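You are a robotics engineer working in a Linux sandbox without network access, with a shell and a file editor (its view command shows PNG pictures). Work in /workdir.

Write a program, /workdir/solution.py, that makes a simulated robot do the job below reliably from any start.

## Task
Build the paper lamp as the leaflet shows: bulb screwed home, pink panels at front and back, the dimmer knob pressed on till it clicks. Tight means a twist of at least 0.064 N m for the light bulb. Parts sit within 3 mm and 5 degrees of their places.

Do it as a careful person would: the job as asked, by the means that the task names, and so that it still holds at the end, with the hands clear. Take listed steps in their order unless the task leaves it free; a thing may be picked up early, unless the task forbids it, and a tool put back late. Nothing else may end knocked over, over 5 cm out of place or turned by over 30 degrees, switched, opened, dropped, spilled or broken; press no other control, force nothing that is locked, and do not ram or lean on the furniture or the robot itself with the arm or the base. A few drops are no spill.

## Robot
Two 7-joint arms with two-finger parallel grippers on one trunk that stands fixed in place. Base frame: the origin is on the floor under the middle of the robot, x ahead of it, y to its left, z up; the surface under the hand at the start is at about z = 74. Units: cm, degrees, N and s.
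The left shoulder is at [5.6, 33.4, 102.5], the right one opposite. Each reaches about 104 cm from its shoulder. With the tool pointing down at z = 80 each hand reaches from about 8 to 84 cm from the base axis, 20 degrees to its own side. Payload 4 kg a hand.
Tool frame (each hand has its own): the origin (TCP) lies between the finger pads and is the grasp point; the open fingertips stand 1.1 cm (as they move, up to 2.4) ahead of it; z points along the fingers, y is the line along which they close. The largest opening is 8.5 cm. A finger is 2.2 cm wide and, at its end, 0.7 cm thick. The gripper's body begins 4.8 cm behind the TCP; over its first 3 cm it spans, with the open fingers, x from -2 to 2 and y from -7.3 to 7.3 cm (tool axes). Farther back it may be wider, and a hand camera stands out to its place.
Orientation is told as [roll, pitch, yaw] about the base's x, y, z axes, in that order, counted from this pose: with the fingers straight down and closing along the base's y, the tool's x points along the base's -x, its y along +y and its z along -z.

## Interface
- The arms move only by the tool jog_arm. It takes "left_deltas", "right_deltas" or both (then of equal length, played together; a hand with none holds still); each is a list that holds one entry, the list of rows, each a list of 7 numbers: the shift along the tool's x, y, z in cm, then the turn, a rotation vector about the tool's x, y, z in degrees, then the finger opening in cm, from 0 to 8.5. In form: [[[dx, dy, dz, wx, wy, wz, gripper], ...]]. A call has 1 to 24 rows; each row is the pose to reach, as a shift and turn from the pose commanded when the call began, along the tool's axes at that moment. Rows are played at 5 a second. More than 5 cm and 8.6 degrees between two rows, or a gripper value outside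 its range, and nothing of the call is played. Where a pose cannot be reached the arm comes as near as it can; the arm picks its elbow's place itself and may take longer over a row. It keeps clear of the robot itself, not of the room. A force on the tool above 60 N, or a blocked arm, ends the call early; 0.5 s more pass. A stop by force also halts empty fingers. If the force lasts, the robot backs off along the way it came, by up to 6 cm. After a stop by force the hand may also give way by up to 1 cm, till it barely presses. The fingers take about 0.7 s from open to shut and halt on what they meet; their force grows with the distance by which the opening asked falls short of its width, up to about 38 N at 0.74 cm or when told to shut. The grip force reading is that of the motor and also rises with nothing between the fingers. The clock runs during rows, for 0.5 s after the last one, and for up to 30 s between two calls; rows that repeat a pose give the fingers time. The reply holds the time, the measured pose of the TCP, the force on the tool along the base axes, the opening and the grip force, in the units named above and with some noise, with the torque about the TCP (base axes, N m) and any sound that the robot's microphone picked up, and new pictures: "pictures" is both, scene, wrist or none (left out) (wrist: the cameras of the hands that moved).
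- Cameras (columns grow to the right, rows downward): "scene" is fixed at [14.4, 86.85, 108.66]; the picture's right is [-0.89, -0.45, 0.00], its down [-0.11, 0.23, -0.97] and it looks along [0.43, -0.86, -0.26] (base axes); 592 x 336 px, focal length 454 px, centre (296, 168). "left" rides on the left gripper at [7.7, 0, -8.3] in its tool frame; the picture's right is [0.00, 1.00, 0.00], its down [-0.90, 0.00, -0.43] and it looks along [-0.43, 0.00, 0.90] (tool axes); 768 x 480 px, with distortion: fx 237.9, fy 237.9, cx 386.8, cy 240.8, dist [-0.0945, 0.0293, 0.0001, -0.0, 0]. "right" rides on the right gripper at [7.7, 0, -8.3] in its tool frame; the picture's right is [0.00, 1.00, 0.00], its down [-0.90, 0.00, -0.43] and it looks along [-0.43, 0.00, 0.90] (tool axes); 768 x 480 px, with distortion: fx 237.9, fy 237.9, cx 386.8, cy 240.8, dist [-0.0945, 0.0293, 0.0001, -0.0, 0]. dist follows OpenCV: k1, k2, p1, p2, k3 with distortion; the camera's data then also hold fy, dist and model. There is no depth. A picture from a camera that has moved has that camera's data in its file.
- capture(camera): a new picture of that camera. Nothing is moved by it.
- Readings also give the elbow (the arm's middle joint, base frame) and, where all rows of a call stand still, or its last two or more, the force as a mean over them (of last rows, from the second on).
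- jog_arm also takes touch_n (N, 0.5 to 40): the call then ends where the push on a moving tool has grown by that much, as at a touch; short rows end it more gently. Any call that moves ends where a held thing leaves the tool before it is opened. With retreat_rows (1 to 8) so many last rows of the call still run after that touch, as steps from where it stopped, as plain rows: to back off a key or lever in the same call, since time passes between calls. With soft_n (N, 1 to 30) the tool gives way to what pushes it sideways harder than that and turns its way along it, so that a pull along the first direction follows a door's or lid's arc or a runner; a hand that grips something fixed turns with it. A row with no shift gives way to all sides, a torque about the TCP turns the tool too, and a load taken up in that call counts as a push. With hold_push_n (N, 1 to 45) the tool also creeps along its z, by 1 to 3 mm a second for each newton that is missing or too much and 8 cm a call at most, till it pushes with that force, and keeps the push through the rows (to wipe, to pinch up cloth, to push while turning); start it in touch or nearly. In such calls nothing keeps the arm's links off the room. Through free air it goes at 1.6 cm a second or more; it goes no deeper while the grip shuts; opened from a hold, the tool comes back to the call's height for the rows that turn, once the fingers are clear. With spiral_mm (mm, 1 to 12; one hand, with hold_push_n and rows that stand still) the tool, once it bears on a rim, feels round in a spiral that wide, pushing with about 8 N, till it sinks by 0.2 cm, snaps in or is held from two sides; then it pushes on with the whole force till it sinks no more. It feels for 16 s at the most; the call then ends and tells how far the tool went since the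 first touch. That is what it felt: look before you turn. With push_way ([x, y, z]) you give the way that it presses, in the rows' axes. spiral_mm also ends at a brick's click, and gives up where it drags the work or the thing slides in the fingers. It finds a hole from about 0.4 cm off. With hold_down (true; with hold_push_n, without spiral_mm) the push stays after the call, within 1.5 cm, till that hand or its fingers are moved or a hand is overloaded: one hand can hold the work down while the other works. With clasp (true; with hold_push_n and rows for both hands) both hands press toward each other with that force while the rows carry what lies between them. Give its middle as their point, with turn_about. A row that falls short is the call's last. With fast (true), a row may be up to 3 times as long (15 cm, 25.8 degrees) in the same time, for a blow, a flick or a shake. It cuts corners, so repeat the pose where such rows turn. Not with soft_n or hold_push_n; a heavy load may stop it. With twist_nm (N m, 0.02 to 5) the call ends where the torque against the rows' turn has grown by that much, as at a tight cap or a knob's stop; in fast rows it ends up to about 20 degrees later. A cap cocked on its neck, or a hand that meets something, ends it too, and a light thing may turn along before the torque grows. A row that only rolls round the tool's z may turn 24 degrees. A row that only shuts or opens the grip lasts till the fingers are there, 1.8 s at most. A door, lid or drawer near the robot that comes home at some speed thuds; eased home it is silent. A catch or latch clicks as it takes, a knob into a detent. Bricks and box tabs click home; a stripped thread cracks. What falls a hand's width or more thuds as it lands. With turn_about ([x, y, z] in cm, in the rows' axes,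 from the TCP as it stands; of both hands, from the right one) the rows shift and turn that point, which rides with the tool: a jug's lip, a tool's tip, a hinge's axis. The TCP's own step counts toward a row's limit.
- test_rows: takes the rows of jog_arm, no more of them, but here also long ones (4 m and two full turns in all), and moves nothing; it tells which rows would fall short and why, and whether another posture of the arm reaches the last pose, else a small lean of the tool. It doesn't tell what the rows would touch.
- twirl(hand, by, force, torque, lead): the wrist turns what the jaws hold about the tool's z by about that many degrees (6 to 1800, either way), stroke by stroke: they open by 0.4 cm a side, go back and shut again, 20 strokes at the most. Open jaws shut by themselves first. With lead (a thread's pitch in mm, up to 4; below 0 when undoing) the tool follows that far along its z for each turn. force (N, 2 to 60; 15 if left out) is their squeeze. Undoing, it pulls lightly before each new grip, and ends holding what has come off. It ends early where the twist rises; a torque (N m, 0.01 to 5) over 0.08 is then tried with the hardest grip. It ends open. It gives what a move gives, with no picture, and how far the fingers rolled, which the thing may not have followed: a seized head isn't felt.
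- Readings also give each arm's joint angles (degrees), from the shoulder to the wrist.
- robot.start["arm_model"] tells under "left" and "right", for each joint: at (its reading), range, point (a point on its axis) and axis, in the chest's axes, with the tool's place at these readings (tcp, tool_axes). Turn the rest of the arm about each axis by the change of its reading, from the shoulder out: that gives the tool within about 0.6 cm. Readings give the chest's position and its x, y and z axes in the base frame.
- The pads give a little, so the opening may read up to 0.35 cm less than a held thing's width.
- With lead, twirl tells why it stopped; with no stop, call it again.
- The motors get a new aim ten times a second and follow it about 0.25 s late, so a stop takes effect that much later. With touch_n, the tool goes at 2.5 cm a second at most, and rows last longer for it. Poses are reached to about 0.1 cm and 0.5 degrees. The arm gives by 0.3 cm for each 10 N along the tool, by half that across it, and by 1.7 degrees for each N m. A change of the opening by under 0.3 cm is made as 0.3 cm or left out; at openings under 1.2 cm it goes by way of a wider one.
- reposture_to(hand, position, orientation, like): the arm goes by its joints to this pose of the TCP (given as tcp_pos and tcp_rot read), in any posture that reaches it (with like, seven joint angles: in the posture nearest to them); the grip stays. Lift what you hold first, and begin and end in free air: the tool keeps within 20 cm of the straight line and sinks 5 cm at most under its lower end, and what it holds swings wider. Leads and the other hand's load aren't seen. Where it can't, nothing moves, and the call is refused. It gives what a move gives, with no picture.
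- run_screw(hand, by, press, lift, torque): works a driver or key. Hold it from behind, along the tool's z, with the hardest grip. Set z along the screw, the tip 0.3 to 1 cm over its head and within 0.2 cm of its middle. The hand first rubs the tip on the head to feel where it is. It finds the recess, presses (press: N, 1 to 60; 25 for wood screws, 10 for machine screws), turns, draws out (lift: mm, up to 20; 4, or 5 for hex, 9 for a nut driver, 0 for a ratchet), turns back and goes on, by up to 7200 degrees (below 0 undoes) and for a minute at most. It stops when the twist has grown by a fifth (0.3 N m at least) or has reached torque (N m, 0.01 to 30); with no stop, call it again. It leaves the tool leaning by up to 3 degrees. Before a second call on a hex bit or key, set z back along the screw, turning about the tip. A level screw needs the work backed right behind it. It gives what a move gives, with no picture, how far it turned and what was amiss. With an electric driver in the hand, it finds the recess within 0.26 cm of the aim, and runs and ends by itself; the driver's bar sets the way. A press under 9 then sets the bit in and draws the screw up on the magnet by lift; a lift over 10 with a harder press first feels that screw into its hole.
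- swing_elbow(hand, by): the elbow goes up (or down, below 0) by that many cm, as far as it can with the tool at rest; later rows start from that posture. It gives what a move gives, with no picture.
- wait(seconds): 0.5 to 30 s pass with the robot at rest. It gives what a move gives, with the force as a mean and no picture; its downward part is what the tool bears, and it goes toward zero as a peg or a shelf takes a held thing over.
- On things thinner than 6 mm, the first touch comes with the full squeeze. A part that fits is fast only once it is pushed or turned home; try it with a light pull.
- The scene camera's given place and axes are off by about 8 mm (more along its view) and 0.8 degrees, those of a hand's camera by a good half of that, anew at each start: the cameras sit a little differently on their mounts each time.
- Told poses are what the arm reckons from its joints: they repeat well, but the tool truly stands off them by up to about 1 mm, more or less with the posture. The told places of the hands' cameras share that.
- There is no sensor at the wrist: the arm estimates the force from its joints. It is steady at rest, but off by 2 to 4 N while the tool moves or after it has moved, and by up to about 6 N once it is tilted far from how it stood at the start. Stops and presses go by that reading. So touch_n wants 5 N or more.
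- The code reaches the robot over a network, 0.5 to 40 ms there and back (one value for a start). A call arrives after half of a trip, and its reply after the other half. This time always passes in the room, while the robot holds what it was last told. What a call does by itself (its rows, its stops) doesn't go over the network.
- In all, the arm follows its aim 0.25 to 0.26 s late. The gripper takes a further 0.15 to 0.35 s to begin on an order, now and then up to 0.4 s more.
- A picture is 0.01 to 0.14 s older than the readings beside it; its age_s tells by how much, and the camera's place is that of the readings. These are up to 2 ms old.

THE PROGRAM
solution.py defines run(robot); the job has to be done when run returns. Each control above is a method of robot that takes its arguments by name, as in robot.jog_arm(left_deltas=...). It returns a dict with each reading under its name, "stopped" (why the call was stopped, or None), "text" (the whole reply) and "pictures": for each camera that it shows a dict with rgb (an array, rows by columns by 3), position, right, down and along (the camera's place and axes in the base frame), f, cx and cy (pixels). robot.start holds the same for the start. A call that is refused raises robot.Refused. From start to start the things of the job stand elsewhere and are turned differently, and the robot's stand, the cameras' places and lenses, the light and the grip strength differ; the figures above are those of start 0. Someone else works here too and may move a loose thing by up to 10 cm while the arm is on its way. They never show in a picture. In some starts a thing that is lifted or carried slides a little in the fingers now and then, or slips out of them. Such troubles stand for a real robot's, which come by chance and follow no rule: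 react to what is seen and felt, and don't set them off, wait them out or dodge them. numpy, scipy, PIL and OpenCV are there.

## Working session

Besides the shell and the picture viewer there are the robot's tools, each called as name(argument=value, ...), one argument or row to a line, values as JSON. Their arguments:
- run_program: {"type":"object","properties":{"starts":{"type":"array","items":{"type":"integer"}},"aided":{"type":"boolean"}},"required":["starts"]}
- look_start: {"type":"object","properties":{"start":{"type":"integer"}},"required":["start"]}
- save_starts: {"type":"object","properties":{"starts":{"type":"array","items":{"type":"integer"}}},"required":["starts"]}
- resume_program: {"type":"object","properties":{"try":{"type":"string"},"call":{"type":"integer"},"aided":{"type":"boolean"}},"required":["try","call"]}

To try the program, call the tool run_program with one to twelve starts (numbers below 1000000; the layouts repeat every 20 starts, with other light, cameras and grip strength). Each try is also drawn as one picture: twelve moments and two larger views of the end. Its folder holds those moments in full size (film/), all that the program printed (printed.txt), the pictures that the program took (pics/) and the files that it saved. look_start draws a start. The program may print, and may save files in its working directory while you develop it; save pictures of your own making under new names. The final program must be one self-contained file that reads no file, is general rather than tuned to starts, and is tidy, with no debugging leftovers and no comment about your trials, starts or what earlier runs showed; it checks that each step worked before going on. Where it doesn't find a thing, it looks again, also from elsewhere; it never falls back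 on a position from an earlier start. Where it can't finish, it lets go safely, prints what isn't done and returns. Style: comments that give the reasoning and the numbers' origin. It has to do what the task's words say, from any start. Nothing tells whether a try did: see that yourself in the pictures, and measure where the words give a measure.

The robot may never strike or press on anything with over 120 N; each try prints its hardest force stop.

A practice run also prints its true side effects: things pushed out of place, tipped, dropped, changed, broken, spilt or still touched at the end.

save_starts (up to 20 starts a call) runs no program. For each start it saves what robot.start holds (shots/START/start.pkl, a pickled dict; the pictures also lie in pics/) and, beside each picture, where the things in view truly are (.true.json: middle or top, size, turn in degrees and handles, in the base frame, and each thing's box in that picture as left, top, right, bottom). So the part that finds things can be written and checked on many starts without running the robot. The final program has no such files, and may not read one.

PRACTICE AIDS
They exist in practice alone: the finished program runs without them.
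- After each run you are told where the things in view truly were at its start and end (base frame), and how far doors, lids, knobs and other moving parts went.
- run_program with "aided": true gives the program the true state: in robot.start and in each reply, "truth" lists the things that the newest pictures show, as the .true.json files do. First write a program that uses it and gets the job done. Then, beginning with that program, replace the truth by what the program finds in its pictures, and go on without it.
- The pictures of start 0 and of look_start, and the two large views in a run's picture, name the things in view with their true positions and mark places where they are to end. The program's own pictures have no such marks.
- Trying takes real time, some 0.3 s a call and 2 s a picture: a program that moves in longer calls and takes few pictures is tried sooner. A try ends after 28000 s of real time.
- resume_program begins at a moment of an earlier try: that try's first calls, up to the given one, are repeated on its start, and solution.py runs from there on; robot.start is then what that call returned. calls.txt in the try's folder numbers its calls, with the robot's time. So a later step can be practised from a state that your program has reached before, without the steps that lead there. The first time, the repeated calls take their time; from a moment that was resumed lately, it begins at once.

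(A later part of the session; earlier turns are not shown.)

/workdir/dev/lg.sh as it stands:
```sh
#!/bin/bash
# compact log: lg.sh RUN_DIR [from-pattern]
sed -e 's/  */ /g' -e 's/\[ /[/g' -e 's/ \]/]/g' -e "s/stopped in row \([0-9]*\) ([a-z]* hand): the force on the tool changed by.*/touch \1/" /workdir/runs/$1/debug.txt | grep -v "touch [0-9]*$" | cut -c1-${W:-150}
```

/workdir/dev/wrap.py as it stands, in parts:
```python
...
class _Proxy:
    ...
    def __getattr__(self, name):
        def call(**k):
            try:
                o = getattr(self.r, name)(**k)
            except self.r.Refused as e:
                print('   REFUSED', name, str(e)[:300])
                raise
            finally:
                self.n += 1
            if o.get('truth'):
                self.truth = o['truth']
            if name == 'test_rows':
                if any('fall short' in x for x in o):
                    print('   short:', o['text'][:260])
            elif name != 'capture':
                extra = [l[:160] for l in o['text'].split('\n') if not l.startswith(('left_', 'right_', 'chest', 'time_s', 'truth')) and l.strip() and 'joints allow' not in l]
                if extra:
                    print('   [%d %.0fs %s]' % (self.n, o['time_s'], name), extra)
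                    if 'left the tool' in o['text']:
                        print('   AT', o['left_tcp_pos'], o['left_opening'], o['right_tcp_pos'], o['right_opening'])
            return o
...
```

run_program(
  starts=[21,22,25,26,27,29,30,31,35,36,37,38],
  aided=true,
)

```text
start 21: the program ran to its end; ended at 121 s after 88 calls; force stops 0; side effects: none; picture: runs/015_start21/film.png
truly, at the start (base frame, cm): grooved post middle [59.3, 33.3, 83.2], turned -80.0 degrees; grooved post middle [60.1, 28.2, 83.2], turned -80.0 degrees; grooved post middle [61.0, 23.0, 83.2], turned -80.0 degrees; grooved post middle [61.9, 17.9, 83.2], turned -80.0 degrees; pink lamp panel middle [60.0, -29.8, 81.5], turned -30.0 degrees; white lamp panel middle [57.5, -34.1, 81.5], turned -30.0 degrees; pink lamp panel middle [55.1, -38.1, 81.5], turned -30.0 degrees; white lamp panel middle [52.6, -42.4, 81.5], turned -30.0 degrees; top frame middle [33.9, 19.9, 74.6], turned -72.0 degrees; lamp lid middle [40.4, 38.8, 75.6], turned 24.0 degrees; light bulb middle [50.1, 9.1, 75.4], turned -134.0 degrees; dimmer knob middle [33.4, -18.1, 74.8], turned 54.0 degrees; lamp plinth middle [45.9, -5.0, 76.2], turned -90.0 degrees; post holder middle [61.0, 22.9, 75.1], turned -80.0 degrees; beige kit box middle [81.9, 47.0, 77.5], turned -87.0 degrees; lamp leaflet middle [80.3, -1.2, 87.3], turned -95.0 degrees
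truly, at the end (base frame, cm): grooved post middle [59.3, 33.3, 83.2], turned -80.0 degrees; grooved post middle [60.1, 28.2, 83.2], turned -80.0 degrees; grooved post middle [61.0, 23.0, 83.2], turned -80.0 degrees; grooved post middle [61.9, 17.9, 83.2], turned -80.0 degrees; pink lamp panel middle [60.0, -29.8, 81.5], turned -30.0 degrees; white lamp panel middle [57.5, -34.1, 81.5], turned -30.0 degrees; pink lamp panel middle [55.1, -38.1, 81.5], turned -30.0 degrees; white lamp panel middle [52.6, -42.4, 81.5], turned -30.0 degrees; top frame middle [33.9, 19.9, 74.6], turned -72.0 degrees; lamp lid middle [40.4, 38.8, 75.6], turned 24.0 degrees; light bulb middle [47.9, -5.0, 80.7], turned 23.0 degrees; dimmer knob middle [33.4, -18.1, 74.8], turned 54.0 degrees; panel holder middle [56.3, -36.1, 75.3], turned -120.0 degrees; post holder middle [61.0, 22.9, 75.1], turned -80.0 degrees; lamp plinth middle [45.9, -5.0, 76.2], turned -90.0 degrees
Not finished: the hand did not get over the plinth.
calls 88 pictures 22 real 184 cpu 15

start 22: the program ran to its end; ended at 123 s after 84 calls; force stops 0; side effects: none; picture: runs/015_start22/film.png
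truly, at the start (base frame, cm): grooved post middle [60.0, 27.7, 83.2], turned -91.0 degrees; grooved post middle [59.9, 22.5, 83.2], turned -91.0 degrees; grooved post middle [59.8, 17.3, 83.2], turned -91.0 degrees; grooved post middle [59.7, 12.1, 83.2], turned -91.0 degrees; pink lamp panel middle [58.9, -21.0, 81.5], turned -1.0 degrees; white lamp panel middle [58.8, -26.0, 81.5], turned -1.0 degrees; pink lamp panel middle [58.7, -30.6, 81.5], turned -1.0 degrees; white lamp panel middle [58.6, -35.6, 81.5], turned -1.0 degrees; top frame middle [35.7, 15.5, 74.6], turned -75.0 degrees; lamp lid middle [42.8, 30.1, 75.6], turned 4.0 degrees; light bulb middle [51.6, 7.5, 75.4], turned -38.0 degrees; dimmer knob middle [33.9, -19.2, 74.8], turned -95.0 degrees; lamp plinth middle [45.9, -5.0, 76.2], turned -90.0 degrees; post holder middle [59.8, 17.2, 75.1], turned -91.0 degrees; panel holder middle [58.7, -28.3, 75.3], turned -91.0 degrees; lamp leaflet middle [77.9, -2.3, 87.3], turned -91.0 degrees
truly, at the end (base frame, cm): grooved post middle [60.0, 27.7, 83.2], turned -91.0 degrees; grooved post middle [59.9, 22.5, 83.2], turned -91.0 degrees; grooved post middle [59.8, 17.3, 83.2], turned -91.0 degrees; grooved post middle [59.7, 12.1, 83.2], turned -91.0 degrees; pink lamp panel middle [58.9, -21.0, 81.5], turned -1.0 degrees; white lamp panel middle [58.8, -26.0, 81.5], turned -1.0 degrees; pink lamp panel middle [58.7, -30.6, 81.5], turned -1.0 degrees; white lamp panel middle [58.6, -35.6, 81.5], turned -1.0 degrees; top frame middle [35.7, 15.5, 74.6], turned -75.0 degrees; lamp lid middle [42.8, 30.1, 75.6], turned 4.0 degrees; light bulb middle [47.9, -5.0, 80.7], turned 23.0 degrees; dimmer knob middle [33.9, -19.2, 74.8], turned -95.0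 degrees; panel holder middle [58.7, -28.3, 75.3], turned -91.0 degrees; post holder middle [59.8, 17.2, 75.1], turned -91.0 degrees; lamp plinth middle [45.9, -5.0, 76.2], turned -90.0 degrees
Not finished: the hand did not get over the plinth.
calls 84 pictures 22 real 203 cpu 16

start 25: the program ran to its end; ended at 694 s after 512 calls; force stops 0; side effects: none; picture: runs/015_start25/film.png
truly, at the start (base frame, cm): grooved post middle [66.8, 27.2, 83.2], turned -94.0 degrees; grooved post middle [66.5, 22.0, 83.2], turned -94.0 degrees; grooved post middle [66.1, 16.8, 83.2], turned -94.0 degrees; grooved post middle [65.8, 11.6, 83.2], turned -94.0 degrees; pink lamp panel middle [53.9, -26.6, 81.5], turned 10.0 degrees; white lamp panel middle [54.7, -31.5, 81.5], turned 10.0 degrees; pink lamp panel middle [55.5, -36.0, 81.5], turned 10.0 degrees; white lamp panel middle [56.4, -41.0, 81.5], turned 10.0 degrees; top frame middle [43.7, 13.7, 74.6], turned -121.0 degrees; lamp lid middle [55.1, 38.9, 75.6], turned -112.0 degrees; light bulb middle [65.4, 6.0, 77.7], turned -94.0 degrees; dimmer knob middle [42.7, -24.1, 74.8], turned 112.0 degrees; lamp plinth middle [50.9, -10.0, 76.2], turned -90.0 degrees; post holder middle [66.1, 16.7, 75.1], turned -94.0 degrees; panel holder middle [55.1, -33.8, 75.3], turned -80.0 degrees; lamp leaflet middle [77.6, -22.0, 87.3], turned -82.0 degrees
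truly, at the end (base frame, cm): grooved post middle [47.7, -4.8, 83.6], turned -180.0 degrees; grooved post middle [47.7, -15.2, 83.6], turned -89.0 degrees; grooved post middle [58.1, -4.8, 83.6], turned -89.0 degrees; grooved post middle [58.1, -15.2, 83.6], turned -90.0 degrees; pink lamp panel middle [47.7, -10.0, 83.5], turned 90.0 degrees; white lamp panel middle [52.9, -15.2, 83.5], turned 0.0 degrees; white lamp panel middle [52.9, -4.8, 83.5], turned 0.0 degrees; top frame middle [52.9, -10.0, 91.2], turned -90.0 degrees; lamp lid middle [52.9, -10.0, 92.7], turned -180.0 degrees; dimmer knob middle [43.7, -10.0, 77.5], turned 113.0 degrees; panel holder middle [55.1, -33.9, 75.3], turned -80.0 degrees; lamp plinth middle [50.9, -10.0, 76.2], turned -90.0 degrees; post holder middle [66.1, 16.7, 75.1], turned -94.0 degrees; lamp leaflet middle [77.6, -22.0, 87.3], turned -82.0 degrees
The lamp is built.
calls 512 pictures 116 real 1285 cpu 50

start 26: the program ran to its end; ended at 731 s after 538 calls; force stops 0; side effects: none; picture: runs/015_start26/film.png
truly, at the start (base frame, cm): grooved post middle [58.2, 21.4, 83.2], turned -84.0 degrees; grooved post middle [58.8, 16.2, 83.2], turned -84.0 degrees; grooved post middle [59.3, 11.1, 83.2], turned -84.0 degrees; grooved post middle [59.9, 5.9, 83.2], turned -84.0 degrees; pink lamp panel middle [54.2, -30.6, 81.5], turned -4.0 degrees; white lamp panel middle [53.9, -35.6, 81.5], turned -4.0 degrees; pink lamp panel middle [53.6, -40.1, 81.5], turned -4.0 degrees; white lamp panel middle [53.3, -45.1, 81.5], turned -4.0 degrees; top frame middle [37.5, 3.0, 74.6], turned -168.0 degrees; lamp lid middle [46.1, 28.0, 75.6], turned 7.0 degrees; light bulb middle [60.2, -8.5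, 75.4], turned 64.0 degrees; dimmer knob middle [31.6, -30.1, 74.8], turned 103.0 degrees; post holder middle [59.4, 11.0, 75.1], turned -84.0 degrees; lamp plinth middle [45.9, -15.0, 76.2], turned -90.0 degrees; panel holder middle [53.8, -37.9, 75.3], turned -94.0 degrees; lamp leaflet middle [77.1, -14.4, 87.3], turned -89.0 degrees
truly, at the end (base frame, cm): grooved post middle [42.8, -9.9, 83.6], turned -1.0 degrees; grooved post middle [42.7, -20.3, 83.6], turned -91.0 degrees; grooved post middle [53.2, -10.0, 83.6], turned -91.0 degrees; grooved post middle [53.1, -20.4, 83.6], turned -90.0 degrees; pink lamp panel middle [42.7, -15.0, 83.5], turned 89.0 degrees; white lamp panel middle [47.8, -20.3, 83.5], turned -1.0 degrees; top frame middle [47.9, -15.2, 91.2], turned 179.0 degrees; lamp lid middle [47.9, -15.1, 92.8], turned 89.0 degrees; dimmer knob middle [38.7, -15.1, 77.5], turned 104.0 degrees; panel holder middle [53.7, -38.1, 75.3], turned -94.0 degrees; lamp plinth middle [45.9, -15.1, 76.2], turned -90.0 degrees; post holder middle [59.4, 11.0, 75.1], turned -84.0 degrees
The lamp is built.
calls 538 pictures 120 real 1389 cpu 55

start 27: the program ran to its end; ended at 827 s after 628 calls; force stops 0; side effects: none; picture: runs/015_start27/film.png
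truly, at the start (base frame, cm): grooved post middle [60.6, 33.0, 83.2], turned -89.0 degrees; grooved post middle [60.7, 27.8, 83.2], turned -89.0 degrees; grooved post middle [60.7, 22.6, 83.2], turned -89.0 degrees; grooved post middle [60.8, 17.4, 83.2], turned -89.0 degrees; pink lamp panel middle [50.3, -24.1, 81.5], turned 15.0 degrees; white lamp panel middle [51.6, -28.9, 81.5], turned 15.0 degrees; pink lamp panel middle [52.9, -33.3, 81.5], turned 15.0 degrees; white lamp panel middle [54.2, -38.1, 81.5], turned 15.0 degrees; top frame middle [40.5, 20.9, 74.6], turned 168.0 degrees; lamp lid middle [40.5, 40.4, 75.6], turned 10.0 degrees; light bulb middle [51.9, 20.3, 75.4], turned -145.0 degrees; dimmer knob middle [39.9, -19.6, 74.8], turned -92.0 degrees; lamp plinth middle [50.9, 0.0, 76.2], turned -90.0 degrees; post holder middle [60.7, 22.5, 75.1], turned -89.0 degrees; panel holder middle [52.2, -31.1, 75.3], turned -75.0 degrees
truly, at the end (base frame, cm): grooved post middle [47.8, 5.3, 83.6], turned -89.0 degrees; grooved post middle [47.9, -5.1, 83.6], turned 1.0 degrees; grooved post middle [58.2, 5.4, 83.6], turned 1.0 degrees; grooved post middle [58.3, -5.0, 83.6], turned -89.0 degrees; pink lamp panel middle [47.8, 0.0, 83.5], turned 91.0 degrees; pink lamp panel middle [53.1, -5.0, 83.5], turned 1.0 degrees; top frame middle [53.1, 0.1, 91.2], turned -179.0 degrees; lamp lid middle [53.1, 0.1, 92.8], turned 91.0 degrees; dimmer knob middle [43.8, 0.0, 77.5], turned -94.0 degrees; panel holder middle [52.2, -30.9, 75.3], turned -75.0 degrees; post holder middle [60.7, 22.5, 75.1], turned -89.0 degrees
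Setback: the plinth is not where it was.
Setback: the top frame slipped out of the fingers.
   [628 827s jog_arm] ['stops so far: 1']
calls 628 pictures 140 real 1526 cpu 65

start 29: the program ran to its end; ended at 764 s after 586 calls; force stops 0; side effects: none; picture: runs/015_start29/film.png
truly, at the start (base frame, cm): grooved post middle [62.6, 28.4, 83.2], turned -90.0 degrees; grooved post middle [62.6, 23.2, 83.2], turned -90.0 degrees; grooved post middle [62.5, 18.0, 83.2], turned -90.0 degrees; grooved post middle [62.5, 12.8, 83.2], turned -90.0 degrees; pink lamp panel middle [54.9, -17.6, 81.5], turned 7.0 degrees; white lamp panel middle [55.5, -22.6, 81.5], turned 7.0 degrees; pink lamp panel middle [56.1, -27.1, 81.5], turned 7.0 degrees; white lamp panel middle [56.7, -32.1, 81.5], turned 7.0 degrees; top frame middle [38.1, 17.3, 74.6], turned -108.0 degrees; lamp lid middle [30.2, 33.0, 75.6], turned -164.0 degrees; light bulb middle [51.2, 18.7, 75.4], turned 130.0 degrees; dimmer knob middle [36.9, -15.2, 74.8], turned -145.0 degrees; lamp plinth middle [45.9, 0.0, 76.2], turned -90.0 degrees; panel holder middle [55.8, -24.9, 75.3], turned -83.0 degrees; lamp leaflet middle [79.9, -7.0, 87.3], turned -86.0 degrees; post holder middle [62.5, 17.9, 75.1], turned -90.0 degrees
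truly, at the end (base frame, cm): grooved post middle [42.8, 5.2, 83.6], turned -88.0 degrees; grooved post middle [43.1, -5.2, 83.6], turned 1.0 degrees; grooved post middle [53.2, 5.5, 83.6], turned 1.0 degrees; grooved post middle [53.5, -4.9, 83.6], turned -88.0 degrees; white lamp panel middle [48.3, -5.0, 83.5], turned 1.0 degrees; pink lamp panel middle [43.0, 0.1, 83.5], turned 91.0 degrees; white lamp panel middle [48.1, 5.3, 83.5], turned 1.0 degrees; top frame middle [48.2, 0.1, 91.2], turned 1.0 degrees; lamp lid middle [48.2, 0.2, 92.8], turned -179.0 degrees; dimmer knob middle [38.9, 0.0, 77.5], turned -142.0 degrees; panel holder middle [55.8, -24.9, 75.3], turned -82.0 degrees; post holder middle [62.5, 17.9, 75.1], turned -90.0 degrees
Setback: the bulb does not sit right.
The lamp is built.
calls 586 pictures 130 real 1376 cpu 53

start 30: the program ran to its end; ended at 759 s after 585 calls; force stops 0; side effects: none; picture: runs/015_start30/film.png
truly, at the start (base frame, cm): grooved post middle [66.9, 26.4, 83.2], turned -87.0 degrees; grooved post middle [67.2, 21.2, 83.2], turned -87.0 degrees; grooved post middle [67.4, 16.0, 83.2], turned -87.0 degrees; grooved post middle [67.7, 10.8, 83.2], turned -87.0 degrees; pink lamp panel middle [59.5, -23.9, 81.5], turned -10.0 degrees; white lamp panel middle [58.7, -28.8, 81.5], turned -10.0 degrees; pink lamp panel middle [57.9, -33.3, 81.5], turned -10.0 degrees; white lamp panel middle [57.0, -38.2, 81.5], turned -10.0 degrees; top frame middle [37.4, 17.7, 74.6], turned -175.0 degrees; lamp lid middle [43.1, 33.7, 75.6], turned 80.0 degrees; light bulb middle [55.8, 16.0, 75.4], turned 85.0 degrees; dimmer knob middle [45.1, -12.8, 74.8], turned 49.0 degrees; post holder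 middle [67.4, 15.9, 75.1], turned -87.0 degrees; lamp plinth middle [50.9, 0.0, 76.2], turned -90.0 degrees; panel holder middle [58.3, -31.0, 75.3], turned -100.0 degrees
truly, at the end (base frame, cm): grooved post middle [47.8, 5.3, 83.6], turned -89.0 degrees; grooved post middle [48.0, -5.1, 83.6], turned -89.0 degrees; grooved post middle [58.2, 5.5, 83.6], turned 2.0 degrees; grooved post middle [58.4, -4.9, 83.6], turned -89.0 degrees; white lamp panel middle [53.2, -5.0, 83.5], turned 1.0 degrees; pink lamp panel middle [47.9, 0.1, 83.5], turned 91.0 degrees; white lamp panel middle [53.0, 5.3, 83.5], turned 1.0 degrees; top frame middle [53.2, 0.1, 91.2], turned -89.0 degrees; lamp lid middle [53.2, 0.1, 92.8], turned 91.0 degrees; dimmer knob middle [43.9, 0.0, 77.5], turned 51.0 degrees; panel holder middle [58.3, -30.8, 75.3], turned -100.0 degrees; post holder middle [67.4, 15.9, 75.1], turned -87.0 degrees
Setback: the bulb does not sit right.
The lamp is built.
calls 585 pictures 130 real 1412 cpu 57

start 31: the program ran to its end; ended at 826 s after 653 calls; force stops 0; side effects: none; picture: runs/015_start31/film.png
truly, at the start (base frame, cm): grooved post middle [67.7, 31.3, 83.2], turned -80.0 degrees; grooved post middle [68.6, 26.2, 83.2], turned -80.0 degrees; grooved post middle [69.5, 21.1, 83.2], turned -80.0 degrees; grooved post middle [70.4, 15.9, 83.2], turned -80.0 degrees; pink lamp panel middle [64.9, -23.0, 81.5], turned 7.0 degrees; white lamp panel middle [65.5, -27.9, 81.5], turned 7.0 degrees; pink lamp panel middle [66.1, -32.5, 81.5], turned 7.0 degrees; white lamp panel middle [66.8, -37.4, 81.5], turned 7.0 degrees; top frame middle [49.1, 9.9, 74.6], turned 100.0 degrees; lamp lid middle [44.8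, 24.6, 75.6], turned -6.0 degrees; light bulb middle [69.7, 3.4, 75.4], turned -168.0 degrees; dimmer knob middle [43.7, -21.4, 74.8], turned -168.0 degrees; lamp plinth middle [55.9, -10.0, 76.2], turned -90.0 degrees; post holder middle [69.5, 21.0, 75.1], turned -80.0 degrees; panel holder middle [65.8, -30.2, 75.3], turned -83.0 degrees
truly, at the end (base frame, cm): grooved post middle [52.7, -4.9, 83.6], turned -179.0 degrees; grooved post middle [52.7, -15.3, 83.6], turned -90.0 degrees; grooved post middle [63.2, -4.9, 83.6], turned -90.0 degrees; grooved post middle [63.1, -15.3, 83.6], turned -90.0 degrees; pink lamp panel middle [52.8, -10.1, 83.5], turned 90.0 degrees; white lamp panel middle [58.0, -15.2, 83.5], turned 0.0 degrees; white lamp panel middle [58.0, -4.9, 83.5], turned 0.0 degrees; top frame middle [58.0, -10.1, 91.2], turned 90.0 degrees; lamp lid middle [58.0, -10.0, 92.7], turned 0.0 degrees; dimmer knob middle [48.7, -10.1, 77.5], turned -169.0 degrees; panel holder middle [65.8, -30.0, 75.3], turned -82.0 degrees; lamp plinth middle [55.9, -10.1, 76.2], turned -90.0 degrees; post holder middle [69.5, 21.0, 75.1], turned -80.0 degrees
The lamp is built.
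calls 653 pictures 130 real 1480 cpu 73

start 35: the program ran to its end; ended at 759 s after 580 calls; force stops 0; side effects: none; picture: runs/015_start35/film.png
truly, at the start (base frame, cm): grooved post middle [62.8, 40.3, 83.2], turned -97.0 degrees; grooved post middle [62.2, 35.1, 83.2], turned -97.0 degrees; grooved post middle [61.6, 30.0, 83.2], turned -97.0 degrees; grooved post middle [61.0, 24.8, 83.2], turned -97.0 degrees; pink lamp panel middle [56.0, -16.1, 81.5], turned -4.0 degrees; white lamp panel middle [55.6, -21.1, 81.5], turned -4.0 degrees; pink lamp panel middle [55.3, -25.7, 81.5], turned -4.0 degrees; white lamp panel middle [54.9, -30.6, 81.5], turned -4.0 degrees; top frame middle [38.0, 18.8, 74.6], turned 7.0 degrees; lamp lid middle [31.9, 40.1, 75.6], turned 36.0 degrees; light bulb middle [49.3, 17.2, 75.4], turned 140.0 degrees; dimmer knob middle [34.5, -13.7, 74.8], turned 174.0 degrees; lamp plinth middle [45.9, 0.0, 76.2], turned -90.0 degrees; panel holder middle [55.4, -23.4, 75.3], turned -94.0 degrees; lamp leaflet middle [76.4, -13.4, 87.3], turned -93.0 degrees; post holder middle [61.6, 29.9, 75.1], turned -97.0 degrees
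truly, at the end (base frame, cm): grooved post middle [42.9, 5.2, 83.6], turned -90.0 degrees; grooved post middle [42.8, -5.2, 83.6], turned 0.0 degrees; grooved post middle [53.3, 5.1, 83.6], turned 0.0 degrees; grooved post middle [53.2, -5.3, 83.6], turned -90.0 degrees; pink lamp panel middle [42.9, 0.0, 83.5], turned 90.0 degrees; white lamp panel middle [48.1, -5.2, 83.5], turned -1.0 degrees; white lamp panel middle [48.1, 5.1, 83.5], turned 0.0 degrees; top frame middle [48.1, 0.0, 91.2], turned 90.0 degrees; lamp lid middle [48.0, -0.1, 92.8], turned 90.0 degrees; dimmer knob middle [38.8, 0.0, 77.5], turned 173.0 degrees; panel holder middle [55.4, -23.5, 75.3], turned -94.0 degrees; post holder middle [61.6, 29.9, 75.1], turned -97.0 degrees
Setback: the bulb does not sit right.
The lamp is built.
calls 580 pictures 130 real 1391 cpu 53

start 36: the program ran to its end; ended at 446 s after 288 calls; force stops 0; side effects: none; picture: runs/015_start36/film.png
truly, at the start (base frame, cm): grooved post middle [68.0, 24.8, 83.2], turned -94.0 degrees; grooved post middle [67.6, 19.6, 83.2], turned -94.0 degrees; grooved post middle [67.3, 14.4, 83.2], turned -94.0 degrees; grooved post middle [66.9, 9.2, 83.2], turned -94.0 degrees; pink lamp panel middle [60.7, -20.6, 81.5], turned -3.0 degrees; white lamp panel middle [60.4, -25.6, 81.5], turned -3.0 degrees; pink lamp panel middle [60.1, -30.1, 81.5], turned -3.0 degrees; white lamp panel middle [59.8, -35.1, 81.5], turned -3.0 degrees; top frame middle [41.1, 21.6, 74.6], turned -156.0 degrees; lamp lid middle [48.7, 43.4, 75.6], turned 157.0 degrees; light bulb middle [56.8, 13.9, 75.4], turned -40.0 degrees; dimmer knob middle [33.9, -14.4, 74.8], turned 146.0 degrees; lamp plinth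 middle [50.9, 0.0, 76.2], turned -90.0 degrees; panel holder middle [60.2, -27.9, 75.3], turned -93.0 degrees; post holder middle [67.3, 14.3, 75.1], turned -94.0 degrees
truly, at the end (base frame, cm): grooved post middle [47.7, 5.2, 83.6], turned 180.0 degrees; grooved post middle [47.7, -5.2, 83.6], turned -90.0 degrees; grooved post middle [58.1, 5.2, 83.6], turned 0.0 degrees; grooved post middle [58.1, -5.2, 83.6], turned -89.0 degrees; pink lamp panel middle [60.7, -20.6, 81.5], turned -3.0 degrees; white lamp panel middle [60.4, -25.6, 81.5], turned -3.0 degrees; pink lamp panel middle [60.1, -30.1, 81.5], turned -3.0 degrees; top frame middle [41.1, 21.6, 74.6], turned -156.0 degrees; lamp lid middle [48.7, 43.4, 75.6], turned 157.0 degrees; light bulb middle [52.9, 0.0, 79.9], turned 63.0 degrees; dimmer knob middle [43.7, 0.0, 77.5], turned 147.0 degrees; lamp plinth middle [50.9, 0.0, 76.2], turned -90.0 degrees; post holder middle [67.3, 14.3, 75.1], turned -94.0 degrees; lamp leaflet middle [85.0, 4.6, 87.3], turned -84.0 degrees; panel holder middle [60.2, -27.9, 75.3], turned -93.0 degrees
Not finished: neither hand has a clear way with the white panel.
calls 288 pictures 68 real 860 cpu 114

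start 37: the program ran to its end; ended at 724 s after 525 calls; force stops 0; side effects: none; picture: runs/015_start37/film.png
truly, at the start (base frame, cm): grooved post middle [56.6, 30.7, 83.2], turned -85.0 degrees; grooved post middle [57.0, 25.5, 83.2], turned -85.0 degrees; grooved post middle [57.4, 20.4, 83.2], turned -85.0 degrees; grooved post middle [57.8, 15.2, 83.2], turned -85.0 degrees; pink lamp panel middle [60.2, -26.1, 81.5], turned 8.0 degrees; white lamp panel middle [60.9, -31.0, 81.5], turned 8.0 degrees; pink lamp panel middle [61.5, -35.5, 81.5], turned 8.0 degrees; white lamp panel middle [62.2, -40.5, 81.5], turned 8.0 degrees; top frame middle [37.9, 10.2, 74.6], turned -103.0 degrees; lamp lid middle [70.2, 17.5, 75.6], turned 130.0 degrees; light bulb middle [53.2, 2.1, 75.4], turned -45.0 degrees; dimmer knob middle [35.6, -27.4, 74.8], turned 62.0 degrees; post holder middle [57.4, 20.3, 75.1], turned -85.0 degrees; lamp plinth middle [50.9, -10.0, 76.2], turned -90.0 degrees; panel holder middle [61.2, -33.3, 75.3], turned -82.0 degrees
truly, at the end (base frame, cm): grooved post middle [47.7, -4.8, 83.6], turned -88.0 degrees; grooved post middle [47.7, -15.2, 83.6], turned -90.0 degrees; grooved post middle [58.1, -4.8, 83.6], turned -90.0 degrees; grooved post middle [58.1, -15.2, 83.6], turned -88.0 degrees; pink lamp panel middle [47.7, -10.1, 83.5], turned 90.0 degrees; white lamp panel middle [52.9, -15.2, 83.5], turned 0.0 degrees; white lamp panel middle [52.9, -4.7, 83.5], turned 0.0 degrees; top frame middle [52.9, -10.0, 91.2], turned -90.0 degrees; lamp lid middle [52.9, -10.0, 92.8], turned 90.0 degrees; dimmer knob middle [43.7, -10.0, 77.5], turned 61.0 degrees; panel holder middle [61.2, -33.4, 75.3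], turned -82.0 degrees; post holder middle [57.4, 20.3, 75.1], turned -85.0 degrees; lamp plinth middle [50.9, -10.0, 76.2], turned -90.0 degrees
The lamp is built.
calls 525 pictures 118 real 1386 cpu 57

start 38: the program ran to its end; ended at 743 s after 575 calls; force stops 0; side effects: none; picture: runs/015_start38/film.png
truly, at the start (base frame, cm): grooved post middle [65.8, 35.2, 83.2], turned -82.0 degrees; grooved post middle [66.6, 30.0, 83.2], turned -82.0 degrees; grooved post middle [67.3, 24.9, 83.2], turned -82.0 degrees; grooved post middle [68.1, 19.7, 83.2], turned -82.0 degrees; pink lamp panel middle [61.6, -19.6, 81.5], turned 15.0 degrees; white lamp panel middle [62.9, -24.4, 81.5], turned 15.0 degrees; pink lamp panel middle [64.1, -28.8, 81.5], turned 15.0 degrees; white lamp panel middle [65.4, -33.7, 81.5], turned 15.0 degrees; top frame middle [46.8, 22.3, 74.6], turned -144.0 degrees; lamp lid middle [41.2, 43.1, 75.6], turned -136.0 degrees; light bulb middle [59.3, 20.7, 75.4], turned 126.0 degrees; dimmer knob middle [42.0, -13.9, 74.8], turned 17.0 degrees; lamp plinth middle [55.9, 0.0, 76.2], turned -90.0 degrees; panel holder middle [63.5, -26.6, 75.3], turned -75.0 degrees; post holder middle [67.3, 24.8, 75.1], turned -82.0 degrees
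truly, at the end (base frame, cm): grooved post middle [52.7, 5.2, 83.6], turned 0.0 degrees; grooved post middle [52.7, -5.2, 83.6], turned -90.0 degrees; grooved post middle [63.1, 5.2, 83.6], turned 0.0 degrees; grooved post middle [63.1, -5.2, 83.6], turned -90.0 degrees; white lamp panel middle [57.9, -5.2, 83.5], turned 0.0 degrees; pink lamp panel middle [52.6, 0.0, 83.5], turned 90.0 degrees; white lamp panel middle [57.9, 5.2, 83.5], turned 0.0 degrees; top frame middle [57.9, 0.0, 91.2], turned -90.0 degrees; lamp lid middle [57.9, 0.0, 92.7], turned -91.0 degrees; dimmer knob middle [48.7, 0.1, 77.5], turned 17.0 degrees; panel holder middle [63.4, -26.5, 75.3], turned -75.0 degrees; post holder middle [67.3, 24.8, 75.1], turned -82.0 degrees
Setback: the post does not sit right.
The lamp is built.
calls 575 pictures 130 real 1421 cpu 61
```

```bash
cd /workdir && for s in 21 22 25 26 27 29 30 31 35 36 37 38; do echo "--- $s"; dev/lg.sh 015_start$s | grep -E "==|Setback|again|short|REFUS|no view|twirl|press|pink \[|peck \[-?0\.|bulb home|confirmed|stop" | sed -e "s/\[[0-9]* [0-9]*s twirl\] \['fingers rolled: \([0-9]*\).*strokes: [0-9]*'\(, 'stopped\)\?.*/tw\1\2/" -e 's/\(again at [-0-9.]*\).*/\1/' -e 's/short:.*/S/' -e 's/\(peck \[[^]]*\]\).*/\1/' -e 's/press \[[^ ]* [^ ]* \([^]]*\)\] \(....\)[0-9]*/press \1 \2/' -e 's/== //' -e 's/ panel//' | tr '\n' ';' | cut -c1-900; echo; done
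```

```text
--- 21
pink [0.0, 0.0, 0.28, 0.58];bulb; S; S;

--- 22
pink [0.0, 0.0, 0.52, 0.79];bulb;

--- 25
pink [0.0, 0.0, 0.76, 0.92];bulb; tw720; tw344, 'stopped; bulb home 0.87 [0.01 0.01 4.82 -1.57 0.39 0.];knob; press 30.5 4.10 ['heard: snap'];post;post;post;post;white;white;pink;pink;top frame;lid;

--- 26
pink [0.0, 0.0, 0.8, 0.86];bulb; tw720; tw344, 'stopped; bulb home 0.91 [0.01 -0.01 4.83 -0.42 -0.07 -0.];knob; press 17.4 4.17 ['heard: snap'];post; again at 1.83; again at 0.5; peck [0.11 0.];post;post;post;white;white;pink;pink;top frame;lid;

--- 27
pink [0.0, 0.0, 0.0, 0.92];bulb; [66 101s jog_arm] ['the left upper arm leant on something, up to 24 N', 'stops so far: 1', 'stopped in row 3 (left hand): the arm was blocked (upper ; [67 102s jog_arm] ['the left upper arm leant on something, up to 11 N', 'stops so far: 1']; [68 103s jog_arm] ['stops so far: 1']; [70 110s jog_arm] ['stops so far: 1']; [71 110s jog_arm] ['stops so far: 1'];Setback: the plinth is not where it was.; [74 111s jog_arm] ['stops so far: 1']; [76 116s jog_arm] ['stops so far: 1']; [77 118s jog_arm] ['stops so far: 1']; [78 122s jog_arm] ['stops so far: 1']; [79 123s jog_arm] ['stops so far: 1']; [80 125s jog_arm] ['stops so far: 1']; [82 129s jog_arm] ['stops so far: 1']; [83 130s jog_arm] ['stops so far: 1']; [86 132s jog_arm] ['stops so far: 1']; [87 132s jog_arm] ['stops so far: 1']; [90 134s jog_arm] ['stops so far: 1']; [91 135s jog_arm] ['stops so far: 1']

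--- 29
pink [0.0, 0.0, 0.8, 0.81];bulb;Setback: the bulb does not sit right.; S; confirmed [47.92 0.05 82.27 -0.66 -0.08 -88.73];bulb; tw720; tw334, 'stopped; bulb home 0.92 [0.01 0.01 4.82 -0.17 0.18 -0.];knob; press 33.1 4.09 ['heard: snap'];post;post;post;post;white;white;pink;pink;top frame;lid;

--- 30
pink [0.0, 0.0, 0.72, 0.82];bulb;Setback: the bulb does not sit right.; confirmed [52.92 0. 82.38 -7.45 -0.32 -89.67];bulb; tw720; tw342, 'stopped; bulb home 0.9 [0. -0. 4.81 -0.99 -0.21 0.];knob; press 20.2 4.06 ['heard: snap'];post;post;post;post;white;white;pink;pink;top frame;lid;

--- 31
pink [0.0, 0.0, 0.73, 0.89];bulb; S; S; S; S; S; S; S; S; S; S; S; S; S; S; confirmed [35.22 -10.17 75.32 18.23 77.36 -22.14];bulb; S; S; S; S; S; S; S; S; S; S; S; S; S; S; S; S; S; S; S; S; S; S; S; S; S; S; S; S; S; S; S; S; S; S; S; S; S; S; S; S; S; S; S; S; S; S; confirmed [35.11 -0.66 75.18 17.85 77.07 -22.14];bulb; tw720; tw343, 'stopped; bulb home 0.97 [0.02 -0.02 4.82 -0.08 -0.78 -0.];knob; press 29.5 4.12 ['heard: snap'];post;post;post;post;white;white;pink;pink;top frame;lid;

--- 35
pink [0.0, 0.0, 0.75, 0.76];bulb;Setback: the bulb does not sit right.; S; confirmed [47.86 -0.04 82.21 -2.24 -0.52 -89.37];bulb; tw720; tw333, 'stopped; bulb home 0.95 [0.01 -0.01 4.82 -1.82 -0.01 -0.];knob; press 20.4 4.11 ['heard: snap'];post;post;post;post;white;white;pink;pink;top frame;lid;

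--- 36
pink [0.0, 0.0, 0.74, 0.78];bulb; tw720; tw333, 'stopped; bulb home 0.91 [0. -0. 4.83 -3.16 1.42 -0.];knob; press 28.2 4.17 ['heard: snap'];post;post;post; no viewpoint 46;post; no viewpoint 34;white;white;white;white;white;

--- 37
pink [0.0, 0.0, 0.71, 0.92];bulb; S; S; S; S; S; S; tw720; tw343, 'stopped; bulb home 0.89 [0.01 0. 4.82 -1.77 0.22 -0.];knob; press 20.6 4.25 ['heard: snap'];post;post;post;post;white;white;pink; again at 0.52;pink;top frame;lid;

--- 38
pink [0.0, 0.0, 0.89, 0.94];bulb; tw720; tw343, 'stopped; bulb home 0.85 [0. 0. 4.82 -1.09 2.05 -0.];knob; press 26.6 4.11 ['heard: snap'];post;post;post;post;Setback: the post does not sit right.; confirmed [52.8 5.42 76.29 -0.2 0.41 0.85];post;white;white;pink;pink;top frame;lid;
```

```bash
cd /workdir && W=330 dev/lg.sh 015_start21 | tail -12; echo; dev/lg.sh 015_start36 | grep found;  dev/lg.sh 015_start27 | grep -B7 -A16 "Setback: the top" | grep -v look; dev/lg.sh 015_start27 | grep -B6 -A1 "Setback: the pli"
```

```text
 look 19 right call 74 t 106.2 [32.9 -0.4 103.2 -0.2 -50.1 40.3]
 lamp 0.77 0.95 [47.72 -5.04 76.41 0.05 -0.09 -0.13] [-0.25 0.04 -0.13 0.25 -0.03 -0.07]
 gauge 0.91 [0.03 0.03 -0.02 1.26 -0.62 3.9] off [-0. -0.01 1.32 3. 0.87 -2.41]
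 peck [0 0] [0.02 0.03 1.39 0.23 0. -0.37] [0.2, 0.6, -0.5]
 touch at 0.13 [-0.1, 0.0, 1.4]
 look 20 left call 79 t 112.8 [48.4 -4.7 90.3 -16.1 28.2 32.6]
 look 21 right call 80 t 112.8 [33. -0.4 103.2 -0.1 -50.1 40.3]
 lamp 0.8 0.96 [47.76 -5. 76.37 -0. -0.07 -0.26] [-0.24 0.03 -0.17 0.3 -0.05 -0.21]
 check 0.97 [0.01 0.01 0.15 0.95 1.77 0.09]
 short: right hand would fall short: row 7, 8 (row 7: joint 3, 5 at its end (1 is at the shoulder); short by 3.2 cm and 8.0 degrees; another posture of the arm reaches the last pose)
Not finished: the hand did not get over the plinth.
calls 88 pictures 22 real 184 cpu 15

found plinth [52.53 0.27 76.98 0.4 0.6 0.04]
found post holder [67.26 14.27 76.07 -0.07 -0.04 -93.55]
found panel rack [60.33 -27.9 76.55 0.01 0. 86.5]
found top frame [41.1 21.68 73.97 0.04 -0. 24.46]
found lid [48.77 43.25 74.53 -0.01 -0. 66.81]
found bulb [55.54 13.87 75.68 -112.3 1.93 138.69]
found knob [34.27 -14.36 73.94 0. 0. -0.44]
 [527 715s jog_arm] ['stops so far: 1']
 [528 717s jog_arm] ['stops so far: 1']
 [529 718s jog_arm] ['stops so far: 1']
 [530 719s jog_arm] ['stops so far: 1']
 [531 721s jog_arm] ['stops so far: 1']
 [533 722s jog_arm] ['stops so far: 1', 'stopped in row 4 (left hand): the held thing left the tool; the commanded pose is now the measured one']
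 AT [45.57, 19.84, 94.19] 0.0 [39.81, -35.91, 104.11] 2.8
Setback: the top frame slipped out of the fingers.
 [534 724s jog_arm] ['stops so far: 1']
 [535 725s jog_arm] ['stops so far: 1']
 [537 727s jog_arm] ['stops so far: 1']
 [538 729s jog_arm] ['stops so far: 1']
 [541 731s jog_arm] ['stops so far: 1']
 [542 732s jog_arm] ['stops so far: 1']
 [545 734s jog_arm] ['stops so far: 1']
 [546 735s jog_arm] ['stops so far: 1']
 [549 739s jog_arm] ['stops so far: 1']
 [550 739s jog_arm] ['stops so far: 1']
 [553 741s jog_arm] ['stops so far: 1']
 [555 744s jog_arm] ['stops so far: 1']
 [67 102s jog_arm] ['the left upper arm leant on something, up to 11 N', 'stops so far: 1']
 [68 103s jog_arm] ['stops so far: 1']
 [70 110s jog_arm] ['stops so far: 1']
 [71 110s jog_arm] ['stops so far: 1']
 look 18 left call 72 t 110.4 [52.9 1.2 83.6 -86.3 1. -90.9]
 look 19 right call 73 t 110.4 [62.6 -14.9 89.1 61.3 10.5 -10.]
Setback: the plinth is not where it was.
 [74 111s jog_arm] ['stops so far: 1']
```

```bash
cd /workdir && sed -i "s/if not l.startswith(('left_', 'right_', 'chest', 'time_s', 'truth'))/if not l.startswith(('left_', 'right_', 'chest', 'time_s', 'truth', 'stops so far'))/" dev/wrap.py && sed -i "s#| grep -v \"touch \[0-9\]\*\$\"#| grep -v -e \"touch [0-9]*\$\" -e \"\\\\['stops so far: [0-9]*'\\\\]\"#" dev/lg.sh && cat dev/lg.sh | tail -1 | cut -c150-; W=420 dev/lg.sh 015_start27 | sed -n '/== bulb/,/== knob/p' | grep -v -e "lamp" -e "  look" | head -32;  dev/lg.sh 015_start27 | sed -n '/== top frame/,/== lid/p' | grep -v -e "lamp" -e "look"; echo; W=260 dev/lg.sh 015_start31 | grep -E "short|plan" | sed 's/short by.*//' | uniq -c | head -24; W=260 dev/lg.sh 015_start37 | grep -E "short|plan" | head -7 | cut -c1-150;  dev/lg.sh 015_start22 | sed -n '/== bulb/,$p' | grep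 -v lamp
```

```text
r/runs/$1/debug.txt | grep -v -e "touch [0-9]*$" -e "\['stops so far: [0-9]*'\]" | cut -c1-${W:-150}
== bulb
 plan 3.8 left [52.31 21.56 76.95 0.01 -0. 72.34] [52.82 1.14 82.37 -78. -0.06 -89.95]
 look 14 left call 49 t 74.4 [52.4 21.6 84. 0.3 -0.2 72.2]
 near 0.91 [0.01 0.06 0.09 -0.48 -0. 0.1]
 look 15 left call 52 t 77.4 [52.3 21.6 80.5 -0.2 0.1 73.1]
 near 0.88 [-0.03 -0.02 0.01 0.21 -0. -0.04]
 look 16 left call 64 t 96.9 [52.8 1.2 85.7 -78. 0.1 -89.7]
 look 17 right call 65 t 96.9 [37.8 7.5 93.5 -0.2 -62.2 90.]
 gauge 0.65 [-0.49 0.01 0.15 -0.54 21.34 0.2] off [0.09 -0.07 3.28 -0.07 21.37 0.63]
 [66 101s jog_arm] ['the left upper arm leant on something, up to 24 N', 'stops so far: 1', 'stopped in row 3 (left hand): the arm was blocked (upper arm on something outside); the commanded pose is now the measured one']
 [67 102s jog_arm] ['the left upper arm leant on something, up to 11 N', 'stops so far: 1']
 look 18 left call 72 t 110.4 [52.9 1.2 83.6 -86.3 1. -90.9]
 look 19 right call 73 t 110.4 [62.6 -14.9 89.1 61.3 10.5 -10.]
Setback: the plinth is not where it was.
 look 20 left call 84 t 130.0 [58. 34.6 101.8 -40. -0. -40.3]
 look 21 left call 88 t 132.4 [44.6 30.1 108.4 -24.8 -24.7 -39.9]
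 look 22 left call 92 t 135.3 [35.9 16.8 105.7 0.3 -42. -39.9]
 look 23 left call 96 t 140.2 [55.8 16.7 105.1 -0.4 -4.9 -40.]
 look 24 right call 102 t 145.4 [46.7 8.3 107.3 24.5 -24.4 0.]
 look 25 right call 106 t 149.0 [58.2 8.6 101.9 40.2 -0.1 40.2]
 confirmed [52.22 21.56 75.52 -47.45 65.46 60.22]
== bulb
 plan 3.8 left [52.2 21.52 76.77 1.55 -0.61 71.75] [52.85 1.12 82.37 -78. -0.04 -89.98]
 look 26 left call 111 t 153.7 [52.4 21.6 83.7 1.7 -0.6 71.8]
 near 0.85 [0. 0. 0.17 -0.55 -0. 0.13]
 look 27 left call 114 t 156.7 [52.2 21.8 80.4 1.5 -1. 72.2]
 near 0.88 [-0.08 -0.03 -0.01 0.32 0. -0.08]
 look 28 left call 126 t 176.0 [52.9 1.2 85.9 -78.3 -0.2 -89.6]
 look 29 right call 127 t 176.0 [38.1 7.6 93.8 -0.1 -62.1 90.1]
 gauge 0.65 [-0.02 0.01 -0.02 -0.62 2.01 2.92] off [-0.01 0.09 3.42 2.88 1.77 0.52]
 look 30 left call 134 t 189.1 [52.9 1.2 83.8 -80.1 1.2 -88.]
 look 31 right call 135 t 189.1 [62.8 -14.9 88.9 61.4 10.9 -10.]
== top frame
 plan 0.8 left [45.54 19.69 76.52 -0.03 0.01 -101.74] [52.97 5.39 93.11 -0.01 0.18 0.79]
 near 0.66 [0.11 -0.03 0.01 0.04 -0.02 -0.01]
 near 0.68 [0. 0. 0.01 0.05 -0.01 0.07]
 [533 722s jog_arm] ['stops so far: 1', 'stopped in row 4 (left hand): the held thing left the tool; the commanded pose is now the measured one']
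 AT [45.57, 19.84, 94.19] 0.0 [39.81, -35.91, 104.11] 2.8
Setback: the top frame slipped out of the fingers.
found top frame [43. 20.19 73.93 -0.04 0.02 71.72]
== top frame
 plan 0.8 left [44.66 25.22 76.51 -0.04 -0.01 -18.28] [53.05 5.38 93.06 -0.01 0.24 0.57]
 near 0.93 [0.11 0.03 0. 0.03 0.01 0.11]
 near 0.95 [0.01 -0.03 0.02 -0.04 -0.04 0.01]
 gauge 0.78 [0.01 -0.03 -0.04 -0.16 0.35 -0.29] off [-0.05 -0.1 4.11 0.71 -0.12 0.06]
 gauge 0.77 [-0.02 0. 0.02 0.12 -0.01 0.1] off [-0.01 -0.01 2.07 -0.04 0.26 -0.04]
 peck [0 0] [-0.02 0.01 2.11 -0.04 0.26 -0.14] [1.8, -0.9, -3.0]
 touch at 0.05 [0.0, -2.4, -2.0]
 check 0.79 [-0.07 0.03 0.01 -0.26 -0.04 -0.24]
== lid

      1  plan 5.0 left [70.45 3. 77.47 -5.21 -10.81 -25.75] [34.94 -9.46 77.47 -5.21 -10.81 -25.75]
      1  short: right hand would fall short: row 11 (row 11: the arm would meet the robot's body; 
      1  short: right hand would fall short: row 11, 12, 13 (row 11: the arm would meet the robot's body; 
      1  short: right hand would fall short: row 1, 2, 3, 4, 5 (row 1: joint 3, 5 at its end (1 is at the shoulder); 
      1  short: right hand would fall short: row 1, 2, 3, 4, 5, 6, 7, 8 (row 1: joint 3, 5 at its end (1 is at the shoulder); 
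      1  short: right hand would fall short: row 1, 2, 3, 4 (row 1: joint 3, 5 at its end (1 is at the shoulder); 
      1  short: right hand would fall short: row 1, 2, 3, 4, 5 (row 1: joint 3, 5 at its end (1 is at the shoulder); 
      1  short: right hand would fall short: row 1, 2, 3, 4, 5, 6, 7, 8 (row 1: joint 3, 5 at its end (1 is at the shoulder); 
      1  short: right hand would fall short: row 1, 2, 3, 4 (row 1: joint 3, 5 at its end (1 is at the shoulder); 
      2  short: right hand would fall short: row 1, 2, 3, 4, 5, 6, 7 (row 1: joint 3, 5 at its end (1 is at the shoulder); 
      2  short: right hand would fall short: row 1, 2, 3, 4, 5, 6, 7, 8, 9 (row 1: joint 3, 5 at its end (1 is at the shoulder); 
      4  short: right hand would fall short: row 1, 2, 3, 4, 5, 6, 7, 8 (row 1: joint 3, 5 at its end (1 is at the shoulder); 
      1  short: right hand would fall short: row 1, 2, 3, 4, 5, 6, 7, 8, 9, 10, 11, 12, 13, 14, 15, 16, 17, 18 (row 1: joint 3, 5 at its end (1 is at the shoulder); 
      1  short: right hand would fall short: row 1, 2, 3, 4, 5, 6, 7, 8, 9, 10, 11, 12, 13, 14, 15, 16, 17 (row 1: joint 3, 5 at its end (1 is at the shoulder); 
      1  short: right hand would fall short: row 1, 2, 3, 4, 5, 6, 7, 8, 9, 10, 11, 12, 13, 14, 15, 16 (row 1: joint 3, 5 at its end (1 is at the shoulder); 
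      1  short: right hand would fall short: row 1, 2, 3, 4, 5, 6, 7, 8, 9, 10, 11, 12, 13, 14, 15, 16, 17, 18, 19, 20, 21, 22, 23 (row 1: joint 3, 5 at its end (1 is at the shoulder); 
      1  short: right hand would fall short: row 1, 2, 3, 4, 5, 6, 7, 8, 9, 10, 11, 12, 13, 14, 15 (row 1: joint 3, 5 at its end (1 is at the shoulder); 
      2  short: right hand would fall short: row 1, 2, 3, 4, 5, 6, 7, 8 (row 1: joint 3, 5 at its end (1 is at the shoulder); 
      1  short: right hand would fall short: row 1, 2, 3, 4, 5, 6, 7, 8, 9, 10, 11, 12, 13, 14 (row 1: joint 3, 5 at its end (1 is at the shoulder); 
      1  short: right hand would fall short: row 1, 2, 3, 4, 5, 6, 7, 8, 9, 10, 11, 12, 13, 14, 15 (row 1: joint 3, 5 at its end (1 is at the shoulder); 
      1  short: right hand would fall short: row 1, 2, 3, 4, 5, 6, 7, 8 (row 1: joint 3, 5 at its end (1 is at the shoulder); 
      1  short: right hand would fall short: row 1, 2, 3, 4, 5, 6, 7, 8, 9, 10, 11, 12, 13, 14, 15, 16, 17, 18 (row 1: joint 3, 5 at its end (1 is at the shoulder); 
      1  short: right hand would fall short: row 1, 2, 3, 4, 5, 6, 7, 8 (row 1: joint 3, 5 at its end (1 is at the shoulder); 
      1  short: right hand would fall short: row 1, 2, 3, 4, 5, 6, 7, 8, 9, 10, 11, 12, 13, 14, 15 (row 1: joint 3, 5 at its end (1 is at the shoulder); 
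 plan 3.9 left [51.19 2.36 76.71 -2.52 -24.86 -5.79] [53.42 -9.1 82.74 -46.01 26.31 60.24]
 short: right hand would fall short: row 10, 11, 12, 13, 14, 15, 16 (row 10: joint 1 at its end (1 is at the shoulder); short by 0.5 cm and 2.0 degree
 short: right hand would fall short: row 9, 10, 11, 12, 13 (row 9: joint 1 at its end (1 is at the shoulder); short by 1.6 cm and 5.0 degrees; another
 short: right hand would fall short: row 10, 11, 12, 13, 14 (row 10: joint 1 at its end (1 is at the shoulder); short by 0.3 cm and 1.0 degrees; anoth
 short: right hand would fall short: row 9, 10, 11, 12, 13 (row 9: joint 1 at its end (1 is at the shoulder); short by 2.4 cm and 7.0 degrees; another
 short: right hand would fall short: row 12, 13, 14 (row 12: joint 1 at its end (1 is at the shoulder); short by 2.3 cm and 8.0 degrees; another postu
 short: right hand would fall short: row 10, 11, 12, 13, 14, 15, 16 (row 10: joint 1 at its end (1 is at the shoulder); short by 1.2 cm and 4.0 degree
== bulb
 plan 4.1 left [49.79 7.54 76.78 -0.64 -24.98 -1.47] [48.79 -4.54 82.81 -26.79 45.73 30.37]
 look 14 left call 49 t 81.9 [49.8 7.5 83.8 -0.9 -24.9 -1.6]
 near 1.0 [-0.01 -0.01 0.12 0.15 -0. -0.03]
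 look 15 left call 52 t 84.9 [49.7 7.6 80.3 -0.9 -24.9 -1.5]
 near 0.98 [-0.02 0.02 0.11 -0.6 -0. 0.13]
 look 16 left call 63 t 99.3 [48.7 -4.5 86.1 -26.3 45.4 29.8]
 look 17 right call 64 t 99.3 [51.1 -17.1 98.6 61.2 -10.8 40.2]
 gauge 0.81 [0.08 -0. 0.09 -0.83 -3.71 -1.29] off [0.1 -0.11 3.14 -1.44 4.2 0.22]
 look 18 left call 70 t 107.6 [48.9 -4.5 84.3 -29.3 48.8 29.2]
 look 19 right call 71 t 107.6 [41. 5. 97.2 -17.1 -47. 40.1]
 gauge 0.8 [0.02 0.02 -0.05 0.03 1.42 4.5] off [-0.02 -0. 1.49 3.67 -1.66 -2.15]
 peck [0 0] [-0.02 0.01 1.39 0.22 -0.06 0.08] [-2.3, -2.1, -1.3]
 touch at 0.15 [-3.6, -3.0, -0.2]
 look 20 left call 76 t 114.2 [48.8 -4.5 90.1 -28.1 47.6 33.2]
 look 21 right call 77 t 114.2 [41. 5. 97.2 -17.1 -46.9 40.1]
 check 0.92 [0.02 -0.06 0.16 2.07 1.18 0.08]
Not finished: the hand did not get over the plinth.
calls 84 pictures 22 real 203 cpu 16
```

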